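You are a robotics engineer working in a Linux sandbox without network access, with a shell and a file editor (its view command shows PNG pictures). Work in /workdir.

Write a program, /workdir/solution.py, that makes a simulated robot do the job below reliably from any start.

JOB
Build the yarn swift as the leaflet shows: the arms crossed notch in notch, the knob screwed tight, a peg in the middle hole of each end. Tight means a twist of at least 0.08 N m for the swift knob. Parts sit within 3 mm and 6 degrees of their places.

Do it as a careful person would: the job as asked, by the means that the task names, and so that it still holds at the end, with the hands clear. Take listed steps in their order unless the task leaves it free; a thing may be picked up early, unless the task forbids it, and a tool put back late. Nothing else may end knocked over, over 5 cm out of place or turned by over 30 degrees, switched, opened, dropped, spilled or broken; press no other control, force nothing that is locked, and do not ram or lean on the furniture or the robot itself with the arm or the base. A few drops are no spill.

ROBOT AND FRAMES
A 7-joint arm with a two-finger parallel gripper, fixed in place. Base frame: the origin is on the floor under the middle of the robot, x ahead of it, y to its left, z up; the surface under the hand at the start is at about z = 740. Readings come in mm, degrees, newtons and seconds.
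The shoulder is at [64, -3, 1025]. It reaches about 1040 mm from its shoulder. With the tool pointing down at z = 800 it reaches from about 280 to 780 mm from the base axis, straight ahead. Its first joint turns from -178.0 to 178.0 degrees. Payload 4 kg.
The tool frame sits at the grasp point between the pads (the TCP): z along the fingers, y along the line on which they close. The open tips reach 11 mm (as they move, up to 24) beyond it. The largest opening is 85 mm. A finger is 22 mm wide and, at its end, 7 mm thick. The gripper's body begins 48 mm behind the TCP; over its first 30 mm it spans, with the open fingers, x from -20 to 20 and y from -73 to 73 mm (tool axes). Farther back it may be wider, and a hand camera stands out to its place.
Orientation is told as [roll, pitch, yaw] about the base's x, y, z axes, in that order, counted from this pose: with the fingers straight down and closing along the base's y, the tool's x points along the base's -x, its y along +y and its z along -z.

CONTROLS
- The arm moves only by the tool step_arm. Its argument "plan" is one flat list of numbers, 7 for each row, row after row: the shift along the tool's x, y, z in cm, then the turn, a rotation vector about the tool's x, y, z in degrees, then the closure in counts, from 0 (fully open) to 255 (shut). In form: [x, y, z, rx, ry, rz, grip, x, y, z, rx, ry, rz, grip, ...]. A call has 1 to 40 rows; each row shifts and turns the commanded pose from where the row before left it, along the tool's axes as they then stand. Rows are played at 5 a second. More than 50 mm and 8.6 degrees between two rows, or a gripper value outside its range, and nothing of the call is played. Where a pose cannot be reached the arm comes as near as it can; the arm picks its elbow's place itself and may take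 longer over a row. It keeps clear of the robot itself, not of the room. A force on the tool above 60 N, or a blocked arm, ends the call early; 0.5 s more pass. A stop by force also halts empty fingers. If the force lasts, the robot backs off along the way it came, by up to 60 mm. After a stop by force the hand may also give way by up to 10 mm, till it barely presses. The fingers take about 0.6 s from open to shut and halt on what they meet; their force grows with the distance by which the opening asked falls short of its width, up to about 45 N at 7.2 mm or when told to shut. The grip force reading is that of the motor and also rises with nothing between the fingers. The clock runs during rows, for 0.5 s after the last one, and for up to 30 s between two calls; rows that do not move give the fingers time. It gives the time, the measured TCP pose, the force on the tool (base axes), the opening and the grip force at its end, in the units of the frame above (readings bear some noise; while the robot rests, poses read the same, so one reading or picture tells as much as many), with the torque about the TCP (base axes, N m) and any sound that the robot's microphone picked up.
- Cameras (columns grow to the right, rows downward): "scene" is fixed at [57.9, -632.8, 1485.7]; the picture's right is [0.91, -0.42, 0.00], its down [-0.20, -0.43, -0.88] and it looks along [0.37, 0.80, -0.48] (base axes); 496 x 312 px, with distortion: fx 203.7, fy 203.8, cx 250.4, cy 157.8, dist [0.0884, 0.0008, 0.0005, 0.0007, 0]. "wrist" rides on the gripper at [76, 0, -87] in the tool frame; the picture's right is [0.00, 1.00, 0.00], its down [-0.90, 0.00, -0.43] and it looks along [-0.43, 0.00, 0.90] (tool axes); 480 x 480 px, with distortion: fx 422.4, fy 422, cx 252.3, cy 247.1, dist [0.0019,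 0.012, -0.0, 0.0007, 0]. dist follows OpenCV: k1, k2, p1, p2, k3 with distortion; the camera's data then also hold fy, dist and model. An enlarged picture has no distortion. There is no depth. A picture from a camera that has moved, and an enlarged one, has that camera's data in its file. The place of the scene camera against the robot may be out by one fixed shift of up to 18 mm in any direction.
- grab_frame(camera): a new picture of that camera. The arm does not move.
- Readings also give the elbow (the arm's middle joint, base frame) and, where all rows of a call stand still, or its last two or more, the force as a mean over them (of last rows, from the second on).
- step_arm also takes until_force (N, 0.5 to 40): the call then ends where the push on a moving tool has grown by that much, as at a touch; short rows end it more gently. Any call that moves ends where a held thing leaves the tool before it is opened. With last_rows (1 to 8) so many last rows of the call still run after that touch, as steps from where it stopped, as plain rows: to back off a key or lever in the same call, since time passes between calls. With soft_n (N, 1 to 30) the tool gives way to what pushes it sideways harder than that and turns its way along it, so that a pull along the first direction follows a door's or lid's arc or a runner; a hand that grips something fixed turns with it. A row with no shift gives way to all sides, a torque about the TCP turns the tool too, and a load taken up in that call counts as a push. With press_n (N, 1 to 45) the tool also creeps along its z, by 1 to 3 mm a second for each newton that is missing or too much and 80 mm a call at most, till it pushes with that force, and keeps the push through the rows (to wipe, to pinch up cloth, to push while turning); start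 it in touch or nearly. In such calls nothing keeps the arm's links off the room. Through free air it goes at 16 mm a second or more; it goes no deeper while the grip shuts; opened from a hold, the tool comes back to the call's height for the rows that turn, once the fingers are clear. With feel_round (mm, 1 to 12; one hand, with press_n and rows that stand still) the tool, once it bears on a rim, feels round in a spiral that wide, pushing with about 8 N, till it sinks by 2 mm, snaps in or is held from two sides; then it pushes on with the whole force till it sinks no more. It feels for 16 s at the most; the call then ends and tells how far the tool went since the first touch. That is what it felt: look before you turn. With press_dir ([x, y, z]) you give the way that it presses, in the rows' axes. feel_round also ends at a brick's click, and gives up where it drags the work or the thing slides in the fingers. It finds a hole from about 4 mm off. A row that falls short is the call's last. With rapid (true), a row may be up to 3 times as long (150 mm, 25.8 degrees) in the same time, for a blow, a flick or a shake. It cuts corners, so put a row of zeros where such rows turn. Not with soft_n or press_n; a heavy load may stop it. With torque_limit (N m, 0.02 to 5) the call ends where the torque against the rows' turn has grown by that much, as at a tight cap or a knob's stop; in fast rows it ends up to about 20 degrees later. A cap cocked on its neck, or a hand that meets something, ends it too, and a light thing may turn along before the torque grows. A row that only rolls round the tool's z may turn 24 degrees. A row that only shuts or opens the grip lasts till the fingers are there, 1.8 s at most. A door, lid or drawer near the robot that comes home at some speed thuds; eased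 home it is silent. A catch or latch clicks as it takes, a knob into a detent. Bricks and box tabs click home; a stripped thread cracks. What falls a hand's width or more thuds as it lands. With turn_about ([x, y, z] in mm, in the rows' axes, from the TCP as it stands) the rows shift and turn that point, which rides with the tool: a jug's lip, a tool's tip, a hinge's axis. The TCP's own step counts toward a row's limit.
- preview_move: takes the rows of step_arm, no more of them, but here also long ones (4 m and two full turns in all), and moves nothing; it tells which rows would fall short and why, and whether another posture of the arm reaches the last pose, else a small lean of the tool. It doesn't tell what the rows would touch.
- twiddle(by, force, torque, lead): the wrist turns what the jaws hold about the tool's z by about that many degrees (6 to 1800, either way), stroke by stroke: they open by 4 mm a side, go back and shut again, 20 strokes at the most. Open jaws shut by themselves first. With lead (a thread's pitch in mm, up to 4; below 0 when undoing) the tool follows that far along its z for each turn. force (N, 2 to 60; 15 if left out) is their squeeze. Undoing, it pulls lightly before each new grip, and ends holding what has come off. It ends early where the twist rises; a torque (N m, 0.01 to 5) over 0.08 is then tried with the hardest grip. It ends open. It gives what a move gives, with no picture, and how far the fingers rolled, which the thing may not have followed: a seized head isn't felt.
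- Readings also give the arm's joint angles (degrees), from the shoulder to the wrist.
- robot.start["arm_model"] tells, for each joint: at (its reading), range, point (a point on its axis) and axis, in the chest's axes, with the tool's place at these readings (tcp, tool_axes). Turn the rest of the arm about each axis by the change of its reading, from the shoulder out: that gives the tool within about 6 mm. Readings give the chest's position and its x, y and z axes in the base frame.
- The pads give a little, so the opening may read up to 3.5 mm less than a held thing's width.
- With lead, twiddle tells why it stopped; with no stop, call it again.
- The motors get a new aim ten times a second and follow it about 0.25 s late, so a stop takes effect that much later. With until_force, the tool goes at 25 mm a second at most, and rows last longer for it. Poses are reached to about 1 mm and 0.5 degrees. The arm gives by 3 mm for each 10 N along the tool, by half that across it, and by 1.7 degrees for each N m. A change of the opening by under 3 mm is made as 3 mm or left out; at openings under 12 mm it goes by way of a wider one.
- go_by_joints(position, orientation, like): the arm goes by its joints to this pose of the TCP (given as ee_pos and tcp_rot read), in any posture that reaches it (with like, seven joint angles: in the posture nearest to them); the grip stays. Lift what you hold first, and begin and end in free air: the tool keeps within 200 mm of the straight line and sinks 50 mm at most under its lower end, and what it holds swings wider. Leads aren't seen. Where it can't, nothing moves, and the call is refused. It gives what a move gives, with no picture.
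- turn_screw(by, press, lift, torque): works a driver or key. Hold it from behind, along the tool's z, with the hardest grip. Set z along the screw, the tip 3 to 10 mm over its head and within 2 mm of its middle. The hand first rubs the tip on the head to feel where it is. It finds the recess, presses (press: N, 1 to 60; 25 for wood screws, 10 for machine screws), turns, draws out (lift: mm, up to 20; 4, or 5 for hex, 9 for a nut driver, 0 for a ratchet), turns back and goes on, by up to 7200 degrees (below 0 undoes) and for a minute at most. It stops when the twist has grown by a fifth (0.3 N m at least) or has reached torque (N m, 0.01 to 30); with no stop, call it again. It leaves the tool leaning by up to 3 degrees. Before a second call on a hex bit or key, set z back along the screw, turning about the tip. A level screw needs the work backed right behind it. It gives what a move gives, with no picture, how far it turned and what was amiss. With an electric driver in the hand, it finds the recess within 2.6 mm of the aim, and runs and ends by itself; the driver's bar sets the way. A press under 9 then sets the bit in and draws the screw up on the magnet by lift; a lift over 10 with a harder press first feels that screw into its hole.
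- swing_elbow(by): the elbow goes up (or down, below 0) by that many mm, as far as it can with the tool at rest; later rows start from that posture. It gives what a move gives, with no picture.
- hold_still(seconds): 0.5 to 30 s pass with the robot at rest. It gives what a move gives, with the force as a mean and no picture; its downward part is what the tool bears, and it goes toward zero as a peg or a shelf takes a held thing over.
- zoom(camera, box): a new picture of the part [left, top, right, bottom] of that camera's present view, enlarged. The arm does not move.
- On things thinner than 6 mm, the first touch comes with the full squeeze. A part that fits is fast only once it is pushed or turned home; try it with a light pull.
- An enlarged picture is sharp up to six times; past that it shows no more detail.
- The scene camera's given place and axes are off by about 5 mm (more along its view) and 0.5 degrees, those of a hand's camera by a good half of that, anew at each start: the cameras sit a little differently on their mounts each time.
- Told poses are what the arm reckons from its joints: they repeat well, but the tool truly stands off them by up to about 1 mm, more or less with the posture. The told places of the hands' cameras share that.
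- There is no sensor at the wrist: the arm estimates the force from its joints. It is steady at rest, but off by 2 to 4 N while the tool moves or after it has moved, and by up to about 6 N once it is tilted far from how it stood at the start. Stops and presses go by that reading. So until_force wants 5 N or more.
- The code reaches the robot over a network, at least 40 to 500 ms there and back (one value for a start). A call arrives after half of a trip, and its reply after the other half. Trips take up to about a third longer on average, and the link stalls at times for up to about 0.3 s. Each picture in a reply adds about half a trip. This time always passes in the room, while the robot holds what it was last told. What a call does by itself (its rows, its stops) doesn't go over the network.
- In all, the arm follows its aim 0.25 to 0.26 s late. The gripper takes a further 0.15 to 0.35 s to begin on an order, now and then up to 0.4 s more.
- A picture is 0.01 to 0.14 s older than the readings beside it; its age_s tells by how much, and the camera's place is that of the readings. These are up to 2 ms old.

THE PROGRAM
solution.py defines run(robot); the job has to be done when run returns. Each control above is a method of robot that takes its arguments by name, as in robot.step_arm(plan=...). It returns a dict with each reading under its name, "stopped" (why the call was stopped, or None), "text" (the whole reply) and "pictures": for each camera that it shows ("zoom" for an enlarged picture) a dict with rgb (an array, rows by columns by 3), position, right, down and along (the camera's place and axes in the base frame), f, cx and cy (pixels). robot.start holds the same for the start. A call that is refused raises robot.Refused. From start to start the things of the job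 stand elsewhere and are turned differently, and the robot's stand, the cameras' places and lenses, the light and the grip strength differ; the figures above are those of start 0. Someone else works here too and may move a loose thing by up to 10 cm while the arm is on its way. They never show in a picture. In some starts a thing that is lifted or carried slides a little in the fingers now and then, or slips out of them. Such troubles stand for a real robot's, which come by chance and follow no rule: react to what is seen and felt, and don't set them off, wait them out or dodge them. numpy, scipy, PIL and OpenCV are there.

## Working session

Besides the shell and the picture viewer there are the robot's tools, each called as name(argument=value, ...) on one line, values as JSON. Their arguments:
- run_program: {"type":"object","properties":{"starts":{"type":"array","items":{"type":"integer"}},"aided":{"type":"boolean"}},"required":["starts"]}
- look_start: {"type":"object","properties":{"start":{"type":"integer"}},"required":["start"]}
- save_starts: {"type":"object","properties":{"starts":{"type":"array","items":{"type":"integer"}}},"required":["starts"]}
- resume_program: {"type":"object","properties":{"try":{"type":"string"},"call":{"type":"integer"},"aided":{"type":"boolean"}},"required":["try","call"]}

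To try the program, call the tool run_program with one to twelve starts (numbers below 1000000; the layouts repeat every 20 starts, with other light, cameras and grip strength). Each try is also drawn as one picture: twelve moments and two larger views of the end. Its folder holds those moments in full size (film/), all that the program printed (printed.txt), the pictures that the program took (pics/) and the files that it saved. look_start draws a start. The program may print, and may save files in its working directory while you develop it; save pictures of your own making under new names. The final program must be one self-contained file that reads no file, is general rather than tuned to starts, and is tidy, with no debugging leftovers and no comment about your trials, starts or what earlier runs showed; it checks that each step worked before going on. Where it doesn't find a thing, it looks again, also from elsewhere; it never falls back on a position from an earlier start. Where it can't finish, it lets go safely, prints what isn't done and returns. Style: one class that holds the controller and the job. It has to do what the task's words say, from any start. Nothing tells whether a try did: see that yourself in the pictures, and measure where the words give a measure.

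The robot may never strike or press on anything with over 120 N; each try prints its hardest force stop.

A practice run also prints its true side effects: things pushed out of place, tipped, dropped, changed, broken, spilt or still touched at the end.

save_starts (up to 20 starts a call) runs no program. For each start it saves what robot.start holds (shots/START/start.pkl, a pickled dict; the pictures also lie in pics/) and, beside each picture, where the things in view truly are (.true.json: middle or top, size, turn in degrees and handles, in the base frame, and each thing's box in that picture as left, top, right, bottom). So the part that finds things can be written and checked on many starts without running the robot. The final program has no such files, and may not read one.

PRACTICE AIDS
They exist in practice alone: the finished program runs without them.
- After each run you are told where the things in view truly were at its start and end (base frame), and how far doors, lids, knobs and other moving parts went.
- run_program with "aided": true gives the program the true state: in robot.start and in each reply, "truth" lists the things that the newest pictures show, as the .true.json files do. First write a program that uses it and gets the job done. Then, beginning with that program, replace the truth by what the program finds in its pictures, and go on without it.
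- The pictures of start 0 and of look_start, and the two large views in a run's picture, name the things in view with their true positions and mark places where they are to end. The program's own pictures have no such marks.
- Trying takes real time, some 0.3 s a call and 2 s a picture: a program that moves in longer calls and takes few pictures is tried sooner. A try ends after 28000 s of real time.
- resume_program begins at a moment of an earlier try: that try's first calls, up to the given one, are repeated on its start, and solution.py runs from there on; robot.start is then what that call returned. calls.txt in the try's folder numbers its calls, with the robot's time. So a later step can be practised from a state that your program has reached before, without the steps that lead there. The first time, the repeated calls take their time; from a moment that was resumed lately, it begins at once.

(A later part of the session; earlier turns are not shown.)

```bash
cd /workdir && sed -n 1,460p src/d_job.py
```

```text
# ---------------------------------------------------------------- ways to hold and to lay parts

def arm_grasps(pose):
    """Tool poses across an arm, beside its notch and with the camera over the bore, each with a cost."""
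    across = min(pose[:3, 1], pose[:3, 2], key=lambda axis: abs(axis[2]))
    depth = 17 if abs(pose[2, 2]) > 0.7 else 25
    for (rank, (offset, lean)), side in product(enumerate(((32, 0), (50, 0), (40, 20), (70, 0), (45, -20))), (1, -1)):
        x = side * pose[:3, 0]
        z = np.cross(x, across) * -np.sign(np.cross(x, across)[2])
        y = np.cross(z, x)
        yield 3 * rank, pose_of(pose[:3, 3] - offset * x - depth * z, turn(y * lean) @ np.c_[x, y, z])


def turned_grasps(kind, pose):
    """Tool poses that close squarely on a turned part's axis, each with a cost."""
    axis = pose[:3, 2]
    yaws = range(0, 360, 15) if abs(axis[2]) > 0.95 else (heading(axis), heading(-axis))
    if axis[2] > 0.95:
        offset, heights, leans = (0, 0, 0), GRIP_HEIGHTS[kind][:1], (25, 35, 15, 45, 0) if kind == "peg" else (0, 20, 35)
    else:
        offset, heights, leans = (4, 0, -17), GRIP_HEIGHTS[kind], (-28, -15, 0, -40, 15, 30, 50)
    for (rank, (height, lean)), yaw in product(enumerate(product(heights, leans)), yaws):
        axes = tool_axes(yaw, lean)
        axes = swing(axes[:, 1], axes[:, 1] - axes[:, 1] @ axis * axis) @ axes
        yield 2 * rank, pose_of(place(pose, Z * height) + axes @ offset, axes)


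def spun(pose, axis, step=15):
    return [nudged(pose, np.r_[0, 0, 0, axis * angle]) for angle in range(0, 360, step)]


def orbited(pose, centre, angle):
    """The pose turned about the upright line through a point."""
    return pose_of(centre, turn(Z * angle)) @ pose_of(-centre) @ pose


def onto_axis(pose, target):
    """A turned part's pose moved by the least turn onto that of a target."""
    return pose_of(target[:3, 3], swing(pose[:3, 2], target[:3, 2]) @ pose[:3, :3])


class SwiftBuilder:
    """Drives the robot and builds the swift. A RuntimeError is a mishap to look into and then try again."""

    def __init__(self, robot):
        self.robot = robot
        self.links = links_of(robot.start)
        self.parts = {}
        self.held = self.in_hand = self.board = self.block = None
        self.floor = TABLE + BOARD_THICKNESS
        self.asked = WIDE_OPEN
        self.calibrated = self.surveyed = self.tight = False
        self.note(robot.start)
        self.mount = told_mount(robot.start["pictures"]["wrist"], self.tool)

    # ------------------------------------------------------------ moving

    def note(self, reply):
        """Take in the readings of a call, and tell why it stopped."""
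        axes = Rotation.from_euler("xyz", reply["tcp_rot"], degrees=True).as_matrix() @ tool_axes(0)
        self.tool, self.force, self.opening = pose_of(reply["ee_pos"], axes), reply["ft_force"], reply["grip_width"]
        self.aim = self.tool
        if self.held:
            self.parts[self.held] = self.tool @ self.in_hand
            if self.opening < 8:
                name, self.held = self.held, None
                raise RuntimeError(f"the {name} slipped out of the fingers")
        return reply.get("stopped")

    def follow(self, poses, **options):
        """Play the steps between these poses, and come to rest.

        The joints stick and slip, so only part of the error that is left goes into the start of the next move.
        """
        closure = max(0, round(255 * (1 - self.asked / WIDE_OPEN)))
        steps = [inv(before) @ after for before, after in zip(poses, poses[1:] + poses[-1:])]
        rows = [[*step[:3, 3] / 10, *turn_of(step[:3, :3]), closure] for step in steps]
        for first in range(0, len(rows), 40):
            stopped = self.note(self.robot.step_arm(plan=np.ravel(rows[first:first + 40]).tolist(), **options))
            if stopped:
                return stopped
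        if "press_n" not in options and (gap_between(self.tool, poses[-1]) < (3, 2)).all():
            self.aim = nudged(poses[-1], 0.4 * (len(poses) > 1) * difference(self.tool, poses[-1]))
        return None

    def move(self, goal, step=20, **options):
        return self.follow(line(self.aim, goal, step), **options)

    def rise(self, height, step=20):
        self.move(raised(self.aim, height), step)

    def set_opening(self, opening):
        if opening != self.asked:
            self.asked = opening
            self.follow([self.aim])

    def settle(self, goal, rises=(), again=3):
        """Come down on a pose by way of these heights over it, and land anew while the hand ends beside it."""
        for rise in (*rises, 0):
            self.move(raised(goal, rise), 8)
        for _ in range(again):
            if (np.abs(difference(self.tool, goal)) < (0.35, 0.35, 0.5, 0.35, 0.35, 0.35)).all():
                break
            self.follow(line(self.aim, raised(goal, 2.5), 8) + line(raised(goal, 2.5), goal, 8))

    def feel_to(self, goal, step=5, limit=8):
        """Move gently to a pose; False where something is in the way."""
        before, last = self.force, self.tool
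        for attempt in range(6):
            if not self.move(goal, step, until_force=limit):
                return gap_between(self.tool, goal)[0] < 4
            if norm(np.subtract(self.force, before)) > limit or attempt and gap_between(self.tool, last)[0] < 1:
                break
            last = self.tool
        return gap_between(self.tool, goal)[0] < 1

    def route(self, start, goal):
        """The lowest clear way: straight up, across, and straight down."""
        step = 16 if self.held else 30
        lowest = min(start[2, 3], goal[2, 3])
        for height, long_way in product(np.arange(lowest, max(lowest + 1, TABLE + 360), 12), (False, True)):
            above = [raised(pose, max(0, height - pose[2, 3])) for pose in (start, goal)]
            legs = line(start, above[0], step), line(*above, step, long_way), line(above[1], goal, step)
            poses = sum(legs, [])
            if passable(self.links, poses) and all(self.free(pose) for pose in legs[1][:1] + legs[1][::-1]):
                return poses
        return None

    def travel(self, goal):
        poses = self.route(self.aim, goal)
        if not poses:
            legs = [self.route(self.aim, self.hub()), self.route(self.hub(), goal)]
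            if not all(legs):
                raise RuntimeError("there is no clear way")
            poses = legs[0] + legs[1]
        stopped = self.follow(poses)
        if stopped or (gap_between(self.tool, goal) > (6, 3)).any():
            raise RuntimeError(f"the hand did not arrive: {stopped or 'out of reach'}")

    def hub(self):
        """A high pose in the middle of the work, with room to turn."""
        outward = unit(((self.tool if self.board is None else self.board)[:3, 3] - self.links.shoulder) * FLAT)
        return pose_of(self.links.shoulder * FLAT + 470 * outward + Z * (TABLE + 330), tool_axes(heading(-outward), 15))

    def unwind(self):
        """Rise, and go by the joints to the hub with the elbow straight up."""
        self.rise(max(0, TABLE + 240 - self.tool[2, 3]))
        goal = self.hub()
        angles = Rotation.from_matrix(goal[:3, :3] @ tool_axes(0)).as_euler("xyz", degrees=True)
        try:
            self.note(self.robot.go_by_joints(position=goal[:3, 3].tolist(), orientation=angles.tolist(),
                                              like=posture(self.links, goal).tolist()))
        except self.robot.Refused:
            self.move(goal)

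    # ------------------------------------------------------------ room to move

    def ground(self, points):
        """The height of the table, the board or the pegs' block under points."""
        if self.board is None:
            return np.full(np.shape(points)[:-1], self.floor)
        local = place(inv(self.board), points)[..., :2]
        heights = np.where(((local > BOARD_EDGES[0] - 4) & (local < BOARD_EDGES[1] + 4)).all(axis=-1), self.floor, TABLE)
        if self.block is not None:
            heights = heights + BLOCK_HEIGHT * (np.abs(local - self.block) < BLOCK_SIZE / 2 + 2).all(axis=-1)
        return heights

    def room(self, tool, opening, skip=None, load=None):
        """How far the hand, with a part in it, is from the other parts and the leaflet, and how high over the ground."""
        boxes = hand_boxes(opening)
        corners = place(tool, box_corners(boxes))
        if load is not None:
            corners = np.r_[corners, place(tool @ load, SURFACES[kind_of(skip)])]
        gaps = [100.0]
        if self.board is not None:
            behind = place(inv(self.board), corners)[:, 1]
            gaps.append((LEAFLET_DISTANCE + LEAFLET_SLOPE * (corners[:, 2] - TABLE) - behind).min())
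        for kind, pose in self.others(skip):
            points = place(pose, SURFACES[kind])
            points = points[points[:, 2] > corners[:, 2].min() - 40]
            gaps.append(box_distance(boxes, place(inv(tool), points)).min(initial=100))
            if load is not None:
                gaps.append(distance(kind_of(skip), place(inv(tool @ load), points)).min(initial=100))
        return min(gaps), (corners[:, 2] - self.ground(corners)).min()

    def free(self, tool):
        """Whether the hand as it is may pass through this pose."""
        gap, height = self.room(tool, self.opening, self.held, self.in_hand if self.held else None)
        return gap > 12 and height > 25

    def accessible(self, tool, kind, margin, skip=None):
        """Whether the open hand can come straight down to this pose."""
        rooms = (self.room(raised(tool, rise), OPENINGS[kind], skip) for rise in (0, 20, 45, HOVER))
        return (np.isfinite(strain(self.links, raised(tool, HOVER)))
                and all(gap > margin and height > 1.5 for gap, height in rooms))

    # ------------------------------------------------------------ seeing

    def others(self, name):
        return [(kind_of(other), pose) for other, pose in self.parts.items() if other != name]

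    def look(self):
        return make_view(self.robot.grab_frame(camera="wrist")["pictures"]["wrist"], self.tool, self.opening, self.mount)

    def viewpoint(self, target, span, aside=0, lean=25):
        """A pose that has a point in the middle of the picture, as near to the wish as the arm and the room allow."""
        outward = heading(self.links.shoulder - target)
        changes = product((0, 25, -25, 50, -50, 80, -80, 120, -120), (0, 12, -12, 24, -25, 36), (0, 60, 120))
        for more_aside, more_lean, farther in sorted(changes, key=lambda change: np.abs(change) @ (1, 2, 1)):
            axes = tool_axes(outward + aside + more_aside, lean + more_lean)
            sight = axes @ self.mount[:3, 2]
            tool = pose_of(target - (span + farther) * sight - axes @ self.mount[:3, 3], axes)
            if np.isfinite(strain(self.links, tool)) and (np.array(self.room(tool, self.opening)) > (25, 50)).all():
                return tool
        return None

    def looks(self, *wishes):
        """Pictures from those of the wished viewpoints that can be reached."""
        for wish in wishes:
            tool = self.viewpoint(*wish)
            if tool is not None:
                self.travel(tool)
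                yield self.look()

    def refit(self, name, views, spread, reach, guesses=()):
        """Correct a part's pose from pictures, trying other guesses too; False where they do not show it."""
        found = max((fit(views, kind_of(name), guess, spread, reach, self.others(name))
                     for guess in (self.parts[name], *guesses)), key=lambda found: found.score * (found.amount > 12))
        if found.score > GOOD_FIT and found.amount > 12:
            self.parts[name] = found.pose
            return True
        return False

    def still_there(self, name, view):
        """Follow small moves of a part that rests on something."""
        return self.refit(name, [view], (3, 3, 0.3, 0.2, 0.2, 2 if name in ARMS else 0.01), 4)

    def check_hold(self, view):
        """Measure how the held part sits in the fingers, where it may have slid."""
        kind, axes, others = kind_of(self.held), self.tool[:3, :3], self.others(self.held)
        found = fit([view], kind, self.tool @ self.in_hand, (2, 0.6, 2, 0.6, 2, 0.6), 2.5, others, axes)
        if found.score < GOOD_FIT + 0.1:
            guesses = [self.tool @ pose_of((x, 0, z), turn(Y * angle)) @ self.in_hand
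                       for angle, (x, z) in product((0, 8, -8, 18, -18), ((0, 0), (-4, 8), (8, 0), (-8, 0)))]
            slid = [fit([view], kind, guess, (6, 0.6, 6, 0.6, 8, 0.6), 6, others, axes) for guess in guesses]
            found = max([found] + [other for other in slid if other.amount > 0.5 * found.amount],
                        key=lambda other: other.score)
        if found.score < GOOD_FIT - 0.1:
            raise RuntimeError(f"the {self.held} does not show in the fingers as it should")
        self.parts[self.held], self.in_hand = found.pose, inv(self.tool) @ found.pose

    # ------------------------------------------------------------ finding

    def guesses(self, kind, view, point, turns):
        """Poses, on the ground in these turns, of a part whose middle shows at a point."""
        sight = (point - view.camera[:3, 3]) / (point[2] - view.camera[2, 3])
        poses = [resting(kind, axes, point * FLAT + Z * self.ground(point)) for axes in turns]
        return [shifted(pose, sight * FLAT * (place(pose, MIDDLES[kind])[2] - point[2])) for pose in poses]

    def sightings(self, name, view):
        """For each thing in a picture that may be this part, the poses that it may have."""
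        kind, others = kind_of(name), self.others(name)
        if kind == "foot":
            return [self.guesses(kind, view, point, [np.eye(3)])
                    for point in find_blobs(view, kind, self.floor + 10, 65, 0.08)]
        if kind == "knob":
            turns = [np.eye(3), turn(X * 180)] + [turn(Z * angle) @ turn(Y * 90) for angle in range(0, 360, 45)]
            return [self.guesses(kind, view, point, turns)
                    for point in find_blobs(view, kind, self.floor + 15, 15, 0.15, others)]
        if kind == "peg":
            turns = [turn(Z * way) @ turn(Y * tilt) for way, tilt in product((0, 180), (90, 65, 115))]
            lying = [self.guesses(kind, view, middle, turn(Z * angle) @ turns)
                     for middle, angle in find_bars(view, kind, self.floor + 9, PEG_LENGTH - 10, 16, 0.08, others)]
            heads = find_heads([view], *field_of(view, self.floor + PEG_LENGTH))
            holes = [self.hole(arm, end) for arm, end in HOLES if self.seated(arm)]
            return lying + [[pose_of(head - Z * PEG_LENGTH)] for head in heads] + [holes]
        turns = [turn(X * roll) for roll in (0, 180, 90)]
        lying = [[pose for along in (0, 25, -25, 50, -50, 75, -75)
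                  for pose in self.guesses(kind, view, middle + along * direction(angle), turn(Z * angle) @ turns)]
                 for middle, angle in find_bars(view, kind, self.floor + 15, ARM_LENGTH, ARM_WIDTH, 0.08, others)]
        return lying + ([spun(self.seat("lower arm"), Z, 6)[:30]] if self.surveyed and "foot" in self.parts else [])

    def rough_fits(self, name, views, guesses):
        """Fits from each guess, the best first, without those that land on a known part."""
        kind = kind_of(name)
        spread = (15, 15, 3, 1, 1, 0.01) if kind == "foot" else (15, 15, 6, 8, 8, 12)
        fits = [fit(views, kind, guess, spread, 14 if kind != "knob" else 8, self.others(name)) for guess in guesses]
        return sorted((found for found in fits if found.amount > 20 and all(
            norm(place(found.pose, MIDDLES[kind]) - place(pose, MIDDLES[kind])) > 12 or abs(
                found.pose[:3, 0] @ pose[:3, 0]) < 0.9 and kind == "arm"
            for other, pose in self.others(name) if other == kind)), key=lambda found: -found.score)

    def lay(self, name, views):
        """Take a part that nearly lies level on the ground as lying exactly so, where the pictures agree."""
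        kind, pose = kind_of(name), self.parts[name]
        self.parts[name] = levelled(kind, pose, self.ground(place(pose, MIDDLES[kind])))
        near = (gap_between(self.parts[name], pose) < ((8, 12) if kind == "knob" else (3, 2))).all()
        if not (near and self.refit(name, views, (3, 3, 0.05, 0.05, 0.05, 2), 3)):
            self.parts[name] = pose

    def confirm(self, name, guesses):
        """Look closely, from two sides once the camera is calibrated, and take the guess that fits best."""
        kind = kind_of(name)
        middle, span = place(guesses[0], MIDDLES[kind]), 330 if kind in ("arm", "foot") else 210
        views = list(self.looks(*[(middle, span, 0, 25), (middle, span, 60, 0)][:1 + self.calibrated]))
        fits = self.rough_fits(name, views, guesses)
        if fits:
            fits += self.rough_fits(name, views, lookalikes(kind, fits[0].pose))
        best = max(fits, key=lambda found: found.score, default=None)
        if best is None or best.score < GOOD_FIT:
            return False
        self.parts[name] = best.pose
        self.lay(name, views)
        return True

    def sweep(self, near=None):
        """Pictures of the whole bench, beginning near a point: from above, then from the side."""
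        if self.board is None:
            ahead = heading(self.tool[:3, 3] - self.links.shoulder)
            targets = [self.links.shoulder * FLAT + 560 * direction(ahead + aside) + Z * self.floor
                       for aside in (0, 30, -30, 60, -60)]
        else:
            targets = list(place(self.board, [(x, y, 0) for y in (-70, 90) for x in (0, 170, -170, 330, -330)]))
        if near is not None:
            targets = [near * FLAT + Z * self.floor] + sorted(targets, key=lambda target: norm(target - near))
        for span, aside, lean in ((460, 0, 25), (340, 80, 5)):
            yield from self.looks(*[(target, span, aside, lean) for target in targets])

    def find(self, name, near=None, views=()):
        """Find a part in pictures at hand, or else where it last was, or else anywhere on the bench."""
        last = self.parts.pop(name, None)
        if last is not None:
            near = place(last, MIDDLES[kind_of(name)])
        for view in chain(views, self.sweep(near)):
            groups = [self.rough_fits(name, [view], guesses) for guesses in
                      self.sightings(name, view) + ([] if last is None else [[last]])]
            for fits in sorted(filter(None, groups), key=lambda fits: -fits[0].score):
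                if fits[0].score > FAIR_FIT and self.confirm(name, [found.pose for found in fits[:10]]):
                    return
        raise LookupError(f"the {name} is nowhere to be seen")

    def seek(self, name):
        """Find a part that is not needed just now."""
        try:
            self.find(name)
        except LookupError as trouble:
            print(f"Going on, though {trouble}.")

    def sort_arms(self):
        """The arms are alike: the lower one is that whose notch looks up."""
        if set(ARMS) <= self.parts.keys():
            poses = [self.parts[name] for name in ARMS]
            self.parts.update(zip(ARMS, sorted(poses, key=lambda pose: (round(tilt_of(pose) / 90), -pose[2, 3]))))

    def find_pegs(self):
        """Find the pegs that stand in their block, and the board's direction from their pattern."""
        for view in self.sweep(place(self.board, X * BOARD_EDGES[0, 0] * 0.8)):
            for centre in find_blobs(view, "peg", self.floor + BLOCK_HEIGHT, 60, 0.1, self.others(None)):
                top = centre * FLAT + Z * (self.floor + 1 + PEG_LENGTH)
                views = list(self.looks((top, 190, 0, 25), (top, 190, 70, 15)))
                fits = [fit(views, "peg", pose_of(head - Z * PEG_LENGTH), (3, 3, 0.3, 0.1, 0.1, 0.01), 3)
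                        for head in find_heads(views, top, 200)] if views else []
                fits = sorted((found for found in fits if found.score > GOOD_FIT), key=lambda found: -found.score)
                if len(fits) >= 3:
                    self.parts.update(zip(PEGS, [found.pose for found in fits]))
                    places = [found.pose[:3, 3] for found in fits[:4]]
                    errors = [wrap(4 * (heading(b - a) - heading(self.board[:3, 0]))) / 4
                              for a, b in combinations(places, 2) if np.abs(norm(b - a) - PEG_SPACINGS).min() < 3]
                    self.board = nudged(self.board, np.r_[0, 0, 0, Z * np.median(errors or [0])])
                    local = place(inv(self.board), places)[:, :2]
                    self.block = (local.min(axis=0) + local.max(axis=0)) / 2
                    return
        raise LookupError("the pegs are nowhere to be seen")

    def calibrate_camera(self):
        """Find how the camera sits on the hand, from the foot and the arms seen in several turns of it."""
        target = (self.parts["foot"][:3, 3] + self.parts["upper arm"][:3, 3]) / 2
        views = list(self.looks((target, 330, 0, 25), (target, 290, 80, 0), (target, 230, 0, 12), (target, 290, -80, 0)))
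        for reach in (8, 3, 2):
            sightings = []
            for name in ("foot", *ARMS):
                kind = kind_of(name)
                self.parts[name] = levelled(kind, self.parts[name], self.floor)
                spread = (reach, reach, 0.5, 0.05, 0.05, 2 if name in ARMS else 0.01)
                fits = [fit([view], kind, self.parts[name], spread, reach, self.others(name)) for view in views]
                sightings += [(name, self.parts[name], found.matches[0]) for found in fits if found.score > FAIR_FIT]
            if len(sightings) < 6:
                raise RuntimeError("too little was seen to calibrate the camera")
            self.mount, self.floor = calibrate(sightings, self.mount, self.floor)
            for view in views:
                view.camera = view.tool @ self.mount
            for name in ("foot", *ARMS):
                kind = kind_of(name)
                self.parts[name], *others = [levelled(kind, pose, self.floor) for pose in lookalikes(kind, self.parts[name])]
                self.refit(name, views, (4, 4, 0.02, 0.02, 0.02, 1 if name in ARMS else 0.01), max(reach, 5), others)
        self.calibrated = True

    def survey(self):
        """Find all the parts and calibrate the camera."""
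        self.parts.clear()
        self.find("foot")
        foot = self.parts["foot"][:3, 3] * FLAT + Z * self.floor
        self.board = pose_of(foot, turn(Z * (heading(foot - self.links.shoulder) - 90)))
        for name in ARMS:
            self.find(name, place(self.board, -70 * Y))
        self.calibrate_camera()
        self.sort_arms()
        along = self.parts["upper arm"][:3, 0]
        self.board = pose_of(self.parts["foot"][:3, 3] * FLAT + Z * self.floor,
                             turn(Z * heading(along * np.sign(along @ self.board[:3, 0]))))
        self.find_pegs()
        self.find("knob", place(self.board, X * BOARD_EDGES[1, 0] * 0.75))
        self.surveyed = True
        for name in PEGS:
            if name not in self.parts:
                self.seek(name)

    def look_round(self):
        """Check that every part is where it is thought to be, and no higher, and find those that are not."""
        self.set_opening(WIDE_OPEN)
        views = list(self.looks(*[(place(self.board, (x, 0, 40)), 370) for x in (-170, 0, 170)]))
        astray = {name: pose for name, pose in list(self.parts.items())
                  if not self.refit(name, views, (2, 2, 1, 1, 1, 2), 3, [raised(pose, 7), raised(pose, 14)])}
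        for name in astray:
            del self.parts[name]
        for name, pose in astray.items():
            self.parts[name] = pose
            self.seek(name)
        self.sort_arms()

    # ------------------------------------------------------------ handling

    def supposing(self, parts):
        """A copy to plan with, which takes the parts to be elsewhere."""
        twin = copy(self)
        twin.parts = parts
        return twin

    def top_side(self, name):
        """The direction of that side of a part which belongs on top."""
        return self.parts[name][:3, 2] * (-1 if name == "upper arm" else 1)

    def grasps(self, name):
        """The grasps that the arm can reach, the easiest first, raised till the fingertips clear the ground."""
        kind, pose = kind_of(name), self.parts[name]
        tips = box_corners(hand_boxes(10 if kind == "peg" else 26)[[0, 4]])
        bottom = place(pose, SURFACES[kind])[:, 2].min()
        ranked = []
        for cost, tool in arm_grasps(pose) if kind == "arm" else turned_grasps(kind, pose):
            corners = place(tool, tips)
            tool = raised(tool, max(0, (np.maximum(self.ground(corners), bottom) + 2.5 - corners[:, 2]).max()))
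            ranked.append((cost + strain(self.links, tool), tool))
        return [tool for cost, tool in sorted(ranked, key=lambda entry: entry[0]) if np.isfinite(cost)]

    def delivery(self, name, tool, goals, margins=(8, 3)):
        """Of a part's goals, the one that is easiest to reach when it is held from this pose of the tool."""
        ends = [goal @ inv(self.parts[name]) @ tool for goal in goals]
        costs = [strain(self.links, end) if end[2, 2] < 0.05 and end[2, 0] > -0.7 else np.inf for end in ends]
```

```bash
cd /workdir && sed -n 460,910p src/d_job.py
```

```text
        costs = [strain(self.links, end) if end[2, 2] < 0.05 and end[2, 0] > -0.7 else np.inf for end in ends]
        for margin, index in product(margins, np.argsort(costs)):
            if np.isfinite(costs[index]) and self.accessible(ends[index], kind_of(name), margin, name):
                return goals[index]
        return None

    def plan(self, name, goals):
        """A grasp from which a part can be taken to one of its goals, which depend on its name and the grasp."""
        kind = kind_of(name)
        for margin, tool in product((7, 3), self.grasps(name)):
            if self.accessible(tool, kind, margin) and self.delivery(name, tool, goals(name, tool), [margin]) is not None:
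                gaps = [self.room(raised(tool, rise), OPENINGS[kind], name, inv(tool) @ self.parts[name])[0]
                        for rise in (0, 15, 30, 45)]
                if min(gaps) > min(gaps[0], 0) - 3:
                    return tool
        return None

    def grasp(self, name, goals):
        """Shut the fingers on a part, following it if it is moved meanwhile; False where no grasp will do."""
        kind = kind_of(name)
        for _ in range(5):
            tool = self.plan(name, goals)
            if tool is None:
                return False
            in_hand = inv(tool) @ self.parts[name]
            self.set_opening(OPENINGS[kind])
            self.travel(raised(tool, HOVER))
            if self.still_there(name, self.look()):
                goal = self.parts[name] @ inv(in_hand)
                if self.feel_to(raised(goal, 6)) and self.still_there(name, self.look()):
                    self.settle(self.parts[name] @ inv(in_hand), (3,))
                    self.set_opening(0)
                    if self.opening > 12:
                        self.held, self.in_hand = name, inv(self.tool) @ self.parts[name]
                        return True
                    self.set_opening(OPENINGS[kind])
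                self.rise(tool[2, 3] + HOVER - self.tool[2, 3])
            self.set_opening(WIDE_OPEN)
            self.find(name)
        raise RuntimeError(f"the {name} could not be gripped")

    def lift(self):
        name, start = self.held, self.aim
        if not self.feel_to(raised(start, 25), limit=10):
            self.move(start, 5)
            self.release()
            raise RuntimeError(f"the {name} is caught")
        self.check_hold(self.look())

    def release(self, back=0):
        """Open the fingers, a little at first, draw them back and up, and look."""
        name, self.held = self.held, None
        self.set_opening(self.opening + 5)
        self.set_opening(OPENINGS[kind_of(name)])
        if back:
            self.move(self.aim @ pose_of(-back * Z), 8)
        self.rise(HOVER - back)
        return self.look()

    def free_spots(self, name, axes):
        """Poses for a part on the board, in easy reach and clear of the other parts and of the cross to be."""
        kind = kind_of(name)
        spots = product((0, 50, -30), (-115, -145, -170)) if kind == "arm" else product((105, -105, 150, -150), (-70, 75))
        poses = [resting(kind, axes, spot) for spot in place(self.board, [(x, y, 0.3) for x, y in spots])
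                 if norm((spot - self.links.shoulder) * FLAT) < self.links.lengths[:2].sum() - 45]
        return [pose for pose in poses if all(gap_of(kind, pose, *other) > 20 for other in self.others(name))]

    def parkings(self, name, tool):
        """Goals on the board that bring a part the right way up, or as near to it as one grasp can."""
        kind, pose, top = kind_of(name), self.parts[name], self.top_side(name)
        wrong = angle_between(top, Z)
        if kind != "arm":
            axes = (turn(tool[:3, 1] * 90) if kind == "knob" and wrong > 125 else swing(top, Z)) @ pose[:3, :3]
            return [orbited(spot, place(spot, MIDDLES[kind]), angle)
                    for spot in self.free_spots(name, axes) for angle in range(0, 360, 30)]
        # An arm that is not the right way up is set on its edge, leaning so far that it tips on.
        rolls = [0] if wrong < 45 else [68, -68] if wrong > 135 else [np.copysign(50, np.cross(top, Z) @ pose[:3, 0])]
        level = turn(Z * -self.skew(name)) @ levelled(kind, pose, 0)[:3, :3]
        spots = [spot for roll in rolls for spot in self.free_spots(name, level @ turn(X * roll))]
        return [raised(spot, max(0, 2 - self.room(spot @ inv(pose) @ tool, OPENINGS[kind], name)[1])) for spot in spots]

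    def put_down(self):
        """Set the held part down on a free spot of the board."""
        name = self.held
        goal = self.delivery(name, self.tool, self.parkings(name, self.tool))
        if goal is None:
            raise RuntimeError(f"there is no place for the {name}")
        self.travel(raised(goal @ inv(self.in_hand), 35))
        self.check_hold(self.look())
        goal = onto_axis(self.parts[name], goal) @ inv(self.in_hand)
        if self.feel_to(raised(goal, 3), 3, 6):
            self.settle(goal, again=1)
        view = self.release(30)
        if self.refit(name, [view], (3, 3, 1, 2, 2, 2), 4) and angle_between(self.top_side(name), Z) < 5:
            self.lay(name, [view])
        else:
            self.find(name)

    def park(self, name):
        """Move a part to a free spot; False where no grasp will do."""
        if not self.grasp(name, self.parkings):
            return False
        self.lift()
        self.put_down()
        return True

    def uncover(self, name):
        """Move the loose part, or turn the cross, that keeps the hand from a part."""
        fixed = [name, "foot", *self.cross()] + ["knob"] * self.tight
        for other, pose in list(self.parts.items()):
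            if other not in fixed and gap_of(kind_of(name), self.parts[name], kind_of(other), pose) < 100:
                rest = {key: value for key, value in self.parts.items() if key != other}
                twin = self.supposing(rest)
                if twin.plan(name, twin.parkings) is not None and self.park(other):
                    return
        for angle in (20, -20, 32, -32, 45, -45) if self.cross() else ():
            twin = self.supposing(self.turned_cross(angle))
            if twin.plan(name, twin.parkings) is not None and self.turn_cross(angle):
                return
        raise LookupError(f"the {name} is out of the hand's reach")

    def take(self, name, goals):
        """Grasp a part so that it can be brought to one of its goals, first righting or uncovering it if need be."""
        def workable(_, tool):
            (x, y, z), (least, most) = self.top_side(name) @ tool[:3, :3], WORKING_LEANS[kind_of(name)]
            return goals() if abs(y) < 0.1 and least < np.degrees(np.arctan2(x, -z)) < most else []

        for _ in range(8):
            if self.grasp(name, workable):
                return
            if not self.park(name):
                self.uncover(name)
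        raise RuntimeError(f"the {name} cannot be held as it must")

    def fetch(self, name, goals):
        """Pick a part up, and tell the goal to bring it to."""
        self.take(name, goals)
        self.lift()
        goal = self.delivery(name, self.tool, goals())
        if goal is None:
            raise RuntimeError(f"the {name} cannot be brought to its place")
        return goal

    # ------------------------------------------------------------ the swift

    def seat(self, name):
        """Where an arm or the knob belongs: centred on the part under it."""
        if name == "knob":
            return pose_of(self.parts["foot"][:3, 3] * FLAT + Z * (self.floor + KNOB_SEAT))
        if name == "lower arm":
            under, axes = self.parts["foot"], self.board[:3, :3]
        else:
            under = self.parts["lower arm"]
            axes = turn(Z * (heading(under[:3, 0]) + 90)) @ turn(X * 180)
        return pose_of(under[:3, 3] * FLAT + Z * (self.floor + WASHER_TOP + ARM_HEIGHT / 2), axes)

    def seated(self, name):
        if not {name, "foot", "lower arm"} <= self.parts.keys():
            return False
        pose, seat = self.parts[name], self.seat(name)
        crossed = name != "upper arm" or self.seated("lower arm") and abs(pose[:3, 0] @ seat[:3, 1]) < 0.1
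        return norm(pose[:3, 3] - seat[:3, 3]) < 3 and angle_between(pose[:3, 2], seat[:3, 2]) < 6 and crossed

    def skew(self, name):
        """How far an arm is turned from the board's direction."""
        return wrap(2 * (heading(self.parts[name][:3, 0]) - heading(self.board[:3, 0]))) / 2

    def hole(self, arm, end):
        """Where a peg belongs in a middle hole."""
        up = self.top_side(arm)
        return pose_of(place(self.parts[arm], X * end * MIDDLE_HOLE) + up * (ARM_HEIGHT / 2 - PIN_LENGTH), swing(Z, up))

    def peg_in(self, arm, end):
        """The peg that stands in a middle hole, if there is one."""
        if not self.seated(arm):
            return None
        hole = self.hole(arm, end)
        return next((name for name in PEGS if name in self.parts and norm(self.parts[name][:3, 3] - hole[:3, 3]) < 5
                     and angle_between(self.parts[name][:3, 2], hole[:3, 2]) < 6), None)

    def cross(self):
        """The parts that turn together round the stud."""
        return [arm for arm in ARMS if self.seated(arm)] + list(filter(None, (self.peg_in(*hole) for hole in HOLES)))

    def turned_cross(self, angle):
        """Where all the parts would be with the cross turned by an angle."""
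        centre = self.parts["foot"][:3, 3]
        return {**self.parts, **{name: orbited(self.parts[name], centre, angle) for name in self.cross()}}

    def turn_cross(self, angle):
        """Lead the cross round between loosely open fingers; False where there is no room for that."""
        before, members, centre = self.parts, self.cross(), self.parts["foot"][:3, 3]
        loose = [(kind_of(name), pose) for name, pose in before.items() if name not in ("foot", *members)
                 and norm((pose[:3, 3] - centre) * FLAT) > 5]
        arms = [name for name in members if name in ARMS]
        stages = [self.supposing(self.turned_cross(share * angle)) for share in np.linspace(0, 1, 7)]
        gaps = [min((gap_of("arm", stage.parts[arm], *other) for arm, other in product(arms, loose)), default=100)
                for stage in stages]
        if min(gaps) < min(gaps[0], 4) - 1:
            return False
        choices = [(arm, pose_of(place(before[arm], 85 * end * X) + 17 * Z, tool_axes(heading(before[arm][:3, 0]) + yaw)))
                   for arm, end, yaw in product(arms, (1, -1), (0, 180))]
        for arm, tool in sorted(choices, key=lambda choice: strain(self.links, choice[1])):
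            arc = [orbited(tool, centre, step) for step in np.linspace(0, angle + np.copysign(1.3, angle), 3 + int(abs(angle)))]
            if passable(self.links, arc) and all(stage.accessible(orbited(tool, centre, share * angle), "arm", 5)
                                                 for share, stage in zip(np.linspace(0, 1, 7), stages)):
                break
        else:
            return False
        self.set_opening(OPENINGS["arm"])
        self.travel(raised(tool, HOVER))
        if not self.feel_to(tool):
            raise RuntimeError(f"something is in the way beside the {arm}")
        self.set_opening(ARM_WIDTH + 4)
        self.follow([self.aim] + arc, until_force=10)
        self.set_opening(OPENINGS["arm"])
        self.rise(HOVER)
        self.parts = self.turned_cross(angle)
        if not self.refit(arm, [self.look()], (0.5, 0.5, 0.05, 1, 1, 3), 8):
            raise RuntimeError("the cross did not turn as it should")
        self.parts = self.supposing(before).turned_cross(wrap(heading(self.parts[arm][:3, 0]) - heading(before[arm][:3, 0])))
        return True

    # ------------------------------------------------------------ the job

    def make_way(self):
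        """Move the knob aside if the cross would cover it."""
        reach = np.abs(place(inv(self.seat("lower arm")), self.parts["knob"][:3, 3])[:2])
        if reach.min() < 55 and reach.max() < ARM_LENGTH / 2 + 50:
            self.park("knob")

    def sight_stud(self):
        """Measure the held part and the stud, with whatever is on it, from just beside it."""
        view = self.look()
        self.check_hold(view)
        for name in ("foot", *[arm for arm in ARMS if arm != self.held and self.seated(arm)]):
            if not self.refit(name, [view], (1.5, 1.5, 0.02, 0.02, 0.02, 0.01 if name == "foot" else 1), 3):
                raise RuntimeError(f"the {name} is not where it was")

    def fit_arm(self, name):
        """Put an arm on the stud: the lower one along the board, the upper one across it, notch in notch."""
        def goals():
            return spun(self.seat(name), Z, 180)

        def seating(rise):
            return raised(min(goals(), key=lambda goal: gap_between(goal, chosen)[1]) @ inv(self.in_hand), rise)

        chosen, stud = self.fetch(name, goals), STUD_TOP - WASHER_TOP
        for aside in (0 * X, 0 * X, X, -X, Y, -Y):
            beside = 45 * seating(0)[:3, 1] * FLAT
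            self.travel(shifted(seating(stud + 20), beside * np.sign(beside @ (self.tool - seating(0))[:3, 3])))
            self.sight_stud()
            self.travel(seating(stud + 16))
            self.settle(shifted(seating(stud + 2), aside), (5, 2.5))
            if self.feel_to(shifted(seating(ARM_HEIGHT / 2 + 3), aside), 1.5, 6):
                break
            self.move(seating(stud + 20), 5)
        else:
            raise RuntimeError(f"the {name} does not go on the stud")
        # An arm that catches on the rounded edges of the notch slides home as the fingers open.
        self.feel_to(seating(0.3), 1.5, 6)
        view = self.release()
        guesses = [raised(onto_axis(self.parts[name], self.seat(name)), rise) for rise in (0, ARM_HEIGHT / 2)]
        if not (self.refit(name, [view], (1.5, 1.5, 2, 1, 1, 1.5), 3, guesses) and self.seated(name)):
            raise RuntimeError(f"the {name} does not sit on the stud")
        self.parts[name] = onto_axis(self.parts[name], self.seat(name))
        self.refit(name, [view], (1, 1, 0.02, 0.02, 0.02, 1), 2)

    def roll(self, angle, **options):
        return self.follow([self.aim @ pose_of(axes=turn(Z * share * angle))
                            for share in np.linspace(0, 1, 2 + abs(angle) // 12)], **options)

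    def start_thread(self):
        """Bring the held knob onto the stud, turn it back and then forward; False where its thread does not take."""
        axes = tool_axes(heading(self.links.shoulder - self.seat("knob")[:3, 3]) + 30)

        def seating(rise):
            return pose_of(self.seat("knob")[:3, 3] + Z * rise - axes @ self.in_hand[:3, 3], axes)

        stud = STUD_TOP - KNOB_SEAT
        self.travel(shifted(seating(stud + 25), -45 * axes[:, 0]))
        self.sight_stud()
        if angle_between(self.in_hand[:3, 2], -Z) > 2.5 or norm(self.in_hand[:2, 3]) > 1.5:
            return False
        self.travel(seating(stud + 16))
        self.settle(seating(stud + 2), (5, 2.5))
        self.feel_to(seating(stud - 4), 1, 6)
        self.follow([self.aim] * 3, press_n=4)
        self.roll(-120, press_n=4)
        self.roll(280, press_n=4)
        return self.tool[2, 3] < seating(stud - 3.5)[2, 3] or not self.feel_to(raised(self.aim, 25), 2)

    def tighten(self):
        """Screw the knob down till the twist rises, centring the hand on it between the turns."""
        self.held = None
        for _ in range(8):
            left = self.parts["knob"][2, 3] - self.seat("knob")[2, 3]
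            angle = float(np.clip(left / THREAD_PITCH * 360 + 180, 360, 720))
            stopped = self.note(self.robot.twiddle(by=angle, force=15, torque=KNOB_TORQUE, lead=THREAD_PITCH))
            self.set_opening(OPENINGS["knob"])
            if not self.refit("knob", [self.look()], (0.3, 0.3, 3, 0.1, 0.1, 0.01), 3):
                break
            if stopped and "torque" in stopped and self.seated("knob"):
                self.tight = True
                break
            self.settle(pose_of(self.parts["knob"][:3, 3] + Z * KNOB_HEIGHT, tool_axes(tool_angles(self.tool[:3, :3])[0])))
        self.rise(HOVER)
        if not self.tight:
            raise RuntimeError("the knob did not come tight")

    def fit_knob(self):
        """Start the knob on the thread, unless it is on it already, and tighten it."""
        def goals():
            return spun(onto_axis(self.parts["knob"], self.seat("knob")), Z, 90)

        for _ in range(5):
            offset = (self.parts["knob"] - self.seat("knob"))[:3, 3]
            if norm(offset * FLAT) < 3 and offset[2] < STUD_TOP - KNOB_SEAT - 3:
                self.parts["knob"] = raised(self.seat("knob"), offset[2])
                self.take("knob", goals)
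                return self.tighten()
            self.fetch("knob", goals)
            if self.start_thread():
                return self.tighten()
            self.put_down()
        raise RuntimeError("the knob does not go on the stud")

    def spare_peg(self):
        """A peg that is in no hole yet: one that stands if there is one, and the nearest to the foot."""
        spare = [name for name in PEGS if name not in self.cross()]
        if not self.parts.keys() & spare:
            self.find(spare[0])
        return min(self.parts.keys() & spare, key=lambda name: (
            tilt_of(self.parts[name]) > 18, norm((self.parts[name] - self.parts["foot"])[:2, 3])))

    def fit_peg(self, arm, end):
        """Stand a peg in a middle hole. One that misses tips the cross too lightly to feel, so look half way."""
        def goals():
            hole = self.hole(arm, end)
            return spun(onto_axis(self.parts[name], hole), hole[:3, 2])

        def seating(rise):
            hole = self.hole(arm, end)
            return shifted(onto_axis(wanted @ self.in_hand, hole) @ inv(self.in_hand), hole[:3, 2] * rise)

        def measure(spread, reach):
            view = self.look()
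            self.check_hold(view)
            return self.refit(arm, [view], spread, reach)

        name = self.spare_peg()
        wanted = self.fetch(name, goals) @ inv(self.in_hand)
        for _ in range(4):
            self.travel(shifted(seating(PIN_LENGTH + 35), 35 * unit(-seating(0)[:3, 2] * FLAT)))
            if not measure((0.5, 0.5, 0.05, 2, 2, 3), 8):
                raise RuntimeError(f"the {arm} is not where it was")
            self.travel(seating(PIN_LENGTH + 16))
            self.settle(seating(PIN_LENGTH + 1), (5, 2.5), 5)
            before, clear = self.hole(arm, end), seating(PIN_LENGTH + 3)
            if (self.feel_to(seating(PIN_LENGTH - 7), 1.5, 6) and measure((0.3, 0.3, 0.05, 1.5, 1.5, 1), 4)
                    and gap_between(self.hole(arm, end), before)[0] < 3):
                break
            self.move(clear, 0.5)
            self.rise(20)
        else:
            raise RuntimeError(f"the {name} does not go into its hole")
        self.settle(seating(0.3), (5, 2.5), 1)
        view = self.release()
        self.refit(arm, [view], (0.3, 0.3, 0.05, 2, 2, 2), 5)
        if not self.refit(name, [view], (2, 2, 3, 2, 2, 0.01), 4) or self.peg_in(arm, end) != name:
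            raise RuntimeError(f"the {name} does not stand in its hole")

    def square_cross(self):
        """Turn the cross back to the board's direction if it has been spun."""
        for _ in range(4):
            skew = self.skew("lower arm")
            if abs(skew) < SKEW_LIMIT or not self.turn_cross(np.clip(-skew, -45, 45)):
                return

    def undone(self):
        """What the job still lacks, by what was last seen."""
        lacks = [f"the {name} is not on the stud" for name in ARMS if not self.seated(name)]
        if not (self.tight and self.seated("knob")):
            lacks.append("the knob is not tight")
        if self.seated("lower arm") and abs(self.skew("lower arm")) > SKEW_LIMIT + 1:
            lacks.append("the cross stands askew")
        empty = sum(not self.peg_in(*hole) for hole in HOLES)
        return lacks + [f"no peg stands in {empty} of the middle holes"] * (empty > 0)

    def build(self):
        """Take the leaflet's steps in their order, leaving out those that are done."""
        if not self.surveyed:
            self.survey()
        for name in ("foot", *ARMS, "knob"):
            if name not in self.parts:
                self.find(name)
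        if not self.seated("lower arm"):
            self.make_way()
        for name in ARMS:
            if not self.seated(name):
                self.fit_arm(name)
        if not (self.tight and self.seated("knob")):
            self.fit_knob()
        for hole in HOLES:
            if not self.peg_in(*hole):
                self.fit_peg(*hole)
        self.square_cross()
        self.look_round()

    def let_go(self):
        """Set down whatever is held, and rise clear with the hand open."""
        try:
            if self.held:
                self.put_down()
        except (RuntimeError, LookupError):
            if self.held:
                self.feel_to(raised(self.tool, -self.room(self.tool, self.opening, self.held, self.in_hand)[1]))
        self.held = None
        self.set_opening(max(self.opening, OPENINGS["peg"]))
        self.unwind()
        self.set_opening(WIDE_OPEN)

    def run(self):
        self.unwind()
        troubled = False
        for _ in range(12):
            try:
                if troubled:
                    self.let_go()
                    if self.surveyed:
                        self.look_round()
                troubled = False
                self.build()
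                if not self.undone():
                    break
            except (RuntimeError, self.robot.Refused) as trouble:
                print(f"Trying again, as {trouble}.")
                troubled = True
            except LookupError as trouble:
                print(f"Giving up, as {trouble}.")
                break
        self.let_go()
        lacks = self.undone()
        print("Not done: " + "; ".join(lacks) + "." if lacks else "The swift is built.")


def run(robot):
    SwiftBuilder(robot).run()
```

```bash
cd /workdir && cat build.sh debug.py h_none.py mkstate.py ed.py dev.py; ls runs | tail -5; ls runs/031*
```

```text
#!/bin/bash
# build.sh [final] | build.sh [hookfile]
cd /workdir
if [ "$1" = final ]; then cat src/[a-d]_*.py > solution.py; else cat src/[a-d]_*.py $1 debug.py > solution.py; fi
python -m pyflakes solution.py 2>/dev/null | head; python -c "import solution"


# ================================================================ development wrapper
import pickle as _pk, time as _tm, traceback as _tb
np.set_printoptions(precision=2, suppress=True, linewidth=220)
_out = open('log.txt', 'w'); _views = []; _st = {'depth': 0, 'clock': 0, 'truth': None, 'n': 0}
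def _log(*a): print('%6.1f' % _st['clock'], ' ' * _st['depth'], *a, file=_out, flush=True)
def _fmt(x):
    if isinstance(x, np.ndarray) and x.shape == (4, 4): return '<%s|%s>' % (' '.join('%.1f' % v for v in x[:3, 3]), ' '.join('%.1f' % v for v in tool_angles(x[:3, :3])))
    if isinstance(x, (str, int, float, bool, np.bool_)) or x is None: return str(x)
    return '.'
def _part(p): return '%s ax %s h %.1f' % (p[:3, 3], p[:3, 2] * 57.3, heading(p[:3, 0]))
def _truth(name, p):
    k = kind_of(name); m = place(p, MIDDLES[k])
    T = [t for t in _st['truth'] or [] if 'swift ' + k == t['name']]
    if not T: return ''
    t = min(T, key=lambda t: norm(m - t['centre']) + (5 * abs(t['tilt'] - tilt_of(p)) / 180))
    return 'err %s tilt %s yaw %s' % ((m - t['centre']).round(1), t['tilt'], t['yaw'])
def _wrap(n):
    f = getattr(SwiftBuilder, n)
    def g(self, *a, **k):
        _log(n, *[_fmt(x) for x in a]); _st['depth'] += 1
        try: r = f(self, *a, **k)
        except Exception as e:
            _st['depth'] -= 1
            if not getattr(e, '_seen', 0): _log('!!', n, repr(e), '' if isinstance(e, (RuntimeError,)) else _tb.format_exc()); e._seen = 1
            raise
        _st['depth'] -= 1
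        if n in ('feel_to', 'settle'): _log('  =', r, difference(self.tool, a[0]), 'F', self.force)
        elif n == 'check_hold': _log('  in hand', self.in_hand[:3, 3], self.in_hand[:3, 2] * 57.3, 'sc %.2f' % _st['fit'].score, 'w', self.opening, _truth(self.held, self.parts[self.held]))
        elif n == 'calibrate_camera': _log('  mount', self.mount[:3, 3], self.floor)
        elif n in ('confirm', 'refit'): _log('  =', r, 'sc %.2f n %.0f' % (_st['fit'].score, _st['fit'].amount), *([_part(self.parts[a[0]]), _truth(a[0], self.parts[a[0]])] if a[0] in self.parts else []))
        elif r is not None: _log('  =', _fmt(r))
        return r
    setattr(SwiftBuilder, n, g)
for _n in ('survey find confirm find_pegs calibrate_camera look_round grasp plan lift release put_down park fit_arm fit_knob fit_peg start_thread tighten '
           'uncover turn_cross take feel_to settle check_hold refit unwind let_go').split() + globals().get('MORE', []):
    if hasattr(SwiftBuilder, _n): _wrap(_n)
_fit = fit
def fit(*a, **k):
    r = _fit(*a, **k); _st['fit'] = r; return r
_rough = SwiftBuilder.rough_fits
def _r(self, name, views, guesses):
    r = _rough(self, name, views, guesses)
    if r: _st['fit'] = r[0]; _log('rough', name, len(views), ' '.join('%.2f' % f.score for f in r[:4]), _part(r[0].pose))
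    return r
SwiftBuilder.rough_fits = _r
_note = SwiftBuilder.note
def _n2(self, reply):
    _st['clock'] = reply.get('clock', 0); _st['truth'] = reply.get('truth') or _st['truth']
    if reply.get('stopped') or reply.get('heard'): _log('STOP', (reply.get('stopped') or '').split(';')[0], reply.get('heard'), reply['ee_pos'], reply['ft_force'], reply.get('fingers rolled', ''))
    if _st['clock'] > globals().get('LIMIT', 1500): raise SystemError('too long')
    return _note(self, reply)
SwiftBuilder.note = _n2
def _look(self):
    d = self.robot.grab_frame(camera='wrist'); _st['truth'] = d.get('truth'); p = d['pictures']['wrist']
    _views.append(dict(picture=dict(p, rgb=cv2.imencode('.png', np.uint8(p['rgb']))[1]), tool=self.tool, opening=self.opening, mount=self.mount, parts=dict(self.parts), held=self.held,
                       in_hand=self.in_hand, truth=d.get('truth'), floor=self.floor, board=self.board, block=self.block, tight=self.tight, clock=_st['clock']))
    _log('LOOK', len(_views) - 1, _fmt(self.tool))
    return make_view(p, self.tool, self.opening, self.mount)
SwiftBuilder.look = _look
def run(robot):
    try:
        if 'STATE' in globals():
            import base64
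            S = _pk.loads(base64.b64decode(STATE)); st = robot.start
            st['arm_model'] = S.pop('model'); st['chest position'] = S.pop('chest')
            st['pictures'] = {'wrist': dict(position=[0, 0, 0], right=X, down=Y, along=Z)}
            b = SwiftBuilder(robot); b.__dict__.update(S); b.surveyed = b.calibrated = True
            b.asked = 0 if b.held else b.opening; b.note(st)
        else: b = SwiftBuilder(robot)
        if 'HOOK' in globals() and HOOK(b): return
        b.run()
    except Exception: _log(_tb.format_exc()); print('CRASH')
    finally:
        _pk.dump(dict(views=_views, model=robot.start['arm_model'], chest=robot.start['chest position']), open('views.pkl', 'wb')); _log('cpu', _tm.process_time())
LIMIT = 1300
import sys,pickle,glob,base64
d=pickle.load(open(glob.glob('runs/%s*/views.pkl'%sys.argv[1])[0],'rb')); v=d['views'][int(sys.argv[2])]
S={k:v[k] for k in 'parts held in_hand mount floor board block tight home'.split() if k in v}; S.update(model=d['model'],chest=d['chest'])
open('state.py','w').write('STATE = %r\n'%base64.b64encode(pickle.dumps(S)))
print(v['clock']); [print(l.strip()) for l in open(glob.glob('runs/%s*/calls.txt'%sys.argv[1])[0]) if abs(float(l.split()[1])-v['clock'])<4]
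def sub(path, *pairs):
    s = open(path).read()
    for old, new in zip(pairs[::2], pairs[1::2]):
        assert s.count(old) == 1, (s.count(old), old)
        s = s.replace(old, new)
    open(path, 'w').write(s)
def method(name, new, path='/workdir/src/d_job.py'):
    import re
    s = open(path).read()
    m = re.search(r'^( *)def %s\(' % name, s, re.M); ind = m.group(1)
    e = re.compile(r'^\n+(?= {0,%d}\S)' % len(ind), re.M).search(s, m.end())
    end = e.start() if e else len(s)
    s = s[:m.start()] + (new.strip('\n') + '\n' if new else '') + s[end + (0 if new else 1):]
    open(path, 'w').write(s)
J = '/workdir/src/d_job.py'
import pickle,glob,sys,time
exec(open('src/a_geometry.py').read()+open('src/b_vision.py').read())
np.set_printoptions(precision=2,suppress=True,linewidth=200)
X0=np.array([1.84,-0.1,-2.19,-0.41,0.06,0.27])
def load(run,mount=None):
    V=[]
    for p in pickle.load(open('runs/%s/log.pkl'%run,'rb')):
        if mount is None: mount=told_mount(p,pose_of(p['p'],p['R']))
        v=make_view(p,pose_of(p['p'],p['R']),p['w'],mount); v.truth=p['truth']; v.mount=mount; V.append(v)
    return V
def tpose(t):
    c=np.array(t['centre']); R=turn(Z*t['yaw'])
    if 'arm' in t['name']: return 'arm',pose_of(c,R@turn(X*180*(t['tilt']>90)))
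    k=t['name'].split()[1]; return k,pose_of(c-Z*PROFILES[k][-1,1]/2,R)
def things(v): return [tpose(t) for t in v.truth if t['name'].startswith('swift')]
def draw(v,items,s=2,hand=False,crop=None,others=()):
    im=cv2.resize(np.uint8(v.rgb)[:,:,::-1],None,fx=s,fy=s,interpolation=cv2.INTER_CUBIC)
    for k,P in items:
        e=outline(k,place(inv(P),v.camera[:3,3])); pts=place(P,e[:,:3]); h=hidden(v,pts,others)
        for q,hh in zip(project(v,pts),h): cv2.circle(im,tuple(np.int32(np.round(((q+.5)*s-.5)*8))),8,(255,0,255) if hh else (0,255,0),-1,cv2.LINE_AA,3)
    if hand:
        for b in v.hand[:8]:
            q=project(v,place(v.tool,box_corners([b]))); cv2.polylines(im,[cv2.convexHull(np.int32(q*s))],True,(0,255,255),1)
    if crop is not None:
        c=np.int32(project(v,crop[0])*s); r=crop[1]; im=cv2.copyMakeBorder(im,r,r,r,r,0)[c[1]:c[1]+2*r,c[0]:c[0]+2*r]
    return im
def sheet(ims,cols,f='v/t1.png'):
    h=max(i.shape[0] for i in ims);w=max(i.shape[1] for i in ims); ims=[cv2.copyMakeBorder(i,0,h-i.shape[0],0,w-i.shape[1],0) for i in ims]
    while len(ims)%cols: ims.append(ims[0]*0)
    cv2.imwrite(f,np.vstack([np.hstack(ims[k:k+cols]) for k in range(0,len(ims),cols)]))
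def loadv(run):
    d=pickle.load(open(glob.glob('runs/%s*/views.pkl'%run)[0],'rb')); V=[]
    for p in d['views']:
        v=make_view(dict(p['picture'],rgb=cv2.imdecode(p['picture']['rgb'],1)),p['tool'],p['opening'],p['mount']); v.__dict__.update({k:p[k] for k in p if k not in('picture','tool')}); V.append(v)
    return V
def show(v,s=1.3,**k):
    items=[(kind_of(n),p) for n,p in v.parts.items()]
    im=draw(v,[],s=s)
    for n,(kk,P) in enumerate(items):
        e=outline(kk,place(inv(P),v.camera[:3,3])); pts=place(P,e[:,:3]); h=hidden(v,pts,items[:n]+items[n+1:])
        for q in project(v,pts)[~h]: cv2.circle(im,tuple(np.int32(np.round(((q+.5)*s-.5)*8))),7,(0,255,0),-1,cv2.LINE_AA,3)
    return im
031_start3
031_start5
031_start6
031_start7
031_start8
runs/031_start2:
calls.txt
film
film.png
log.txt
printed.txt
solution.py
views.pkl

runs/031_start3:
calls.txt
film
film.png
log.txt
printed.txt
solution.py
views.pkl

runs/031_start5:
calls.txt
film
film.png
log.txt
printed.txt
solution.py
views.pkl

runs/031_start6:
calls.txt
film
film.png
log.txt
printed.txt
solution.py
views.pkl

runs/031_start7:
calls.txt
film
film.png
log.txt
printed.txt
solution.py
views.pkl

runs/031_start8:
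calls.txt
film
film.png
log.txt
printed.txt
solution.py
views.pkl
```

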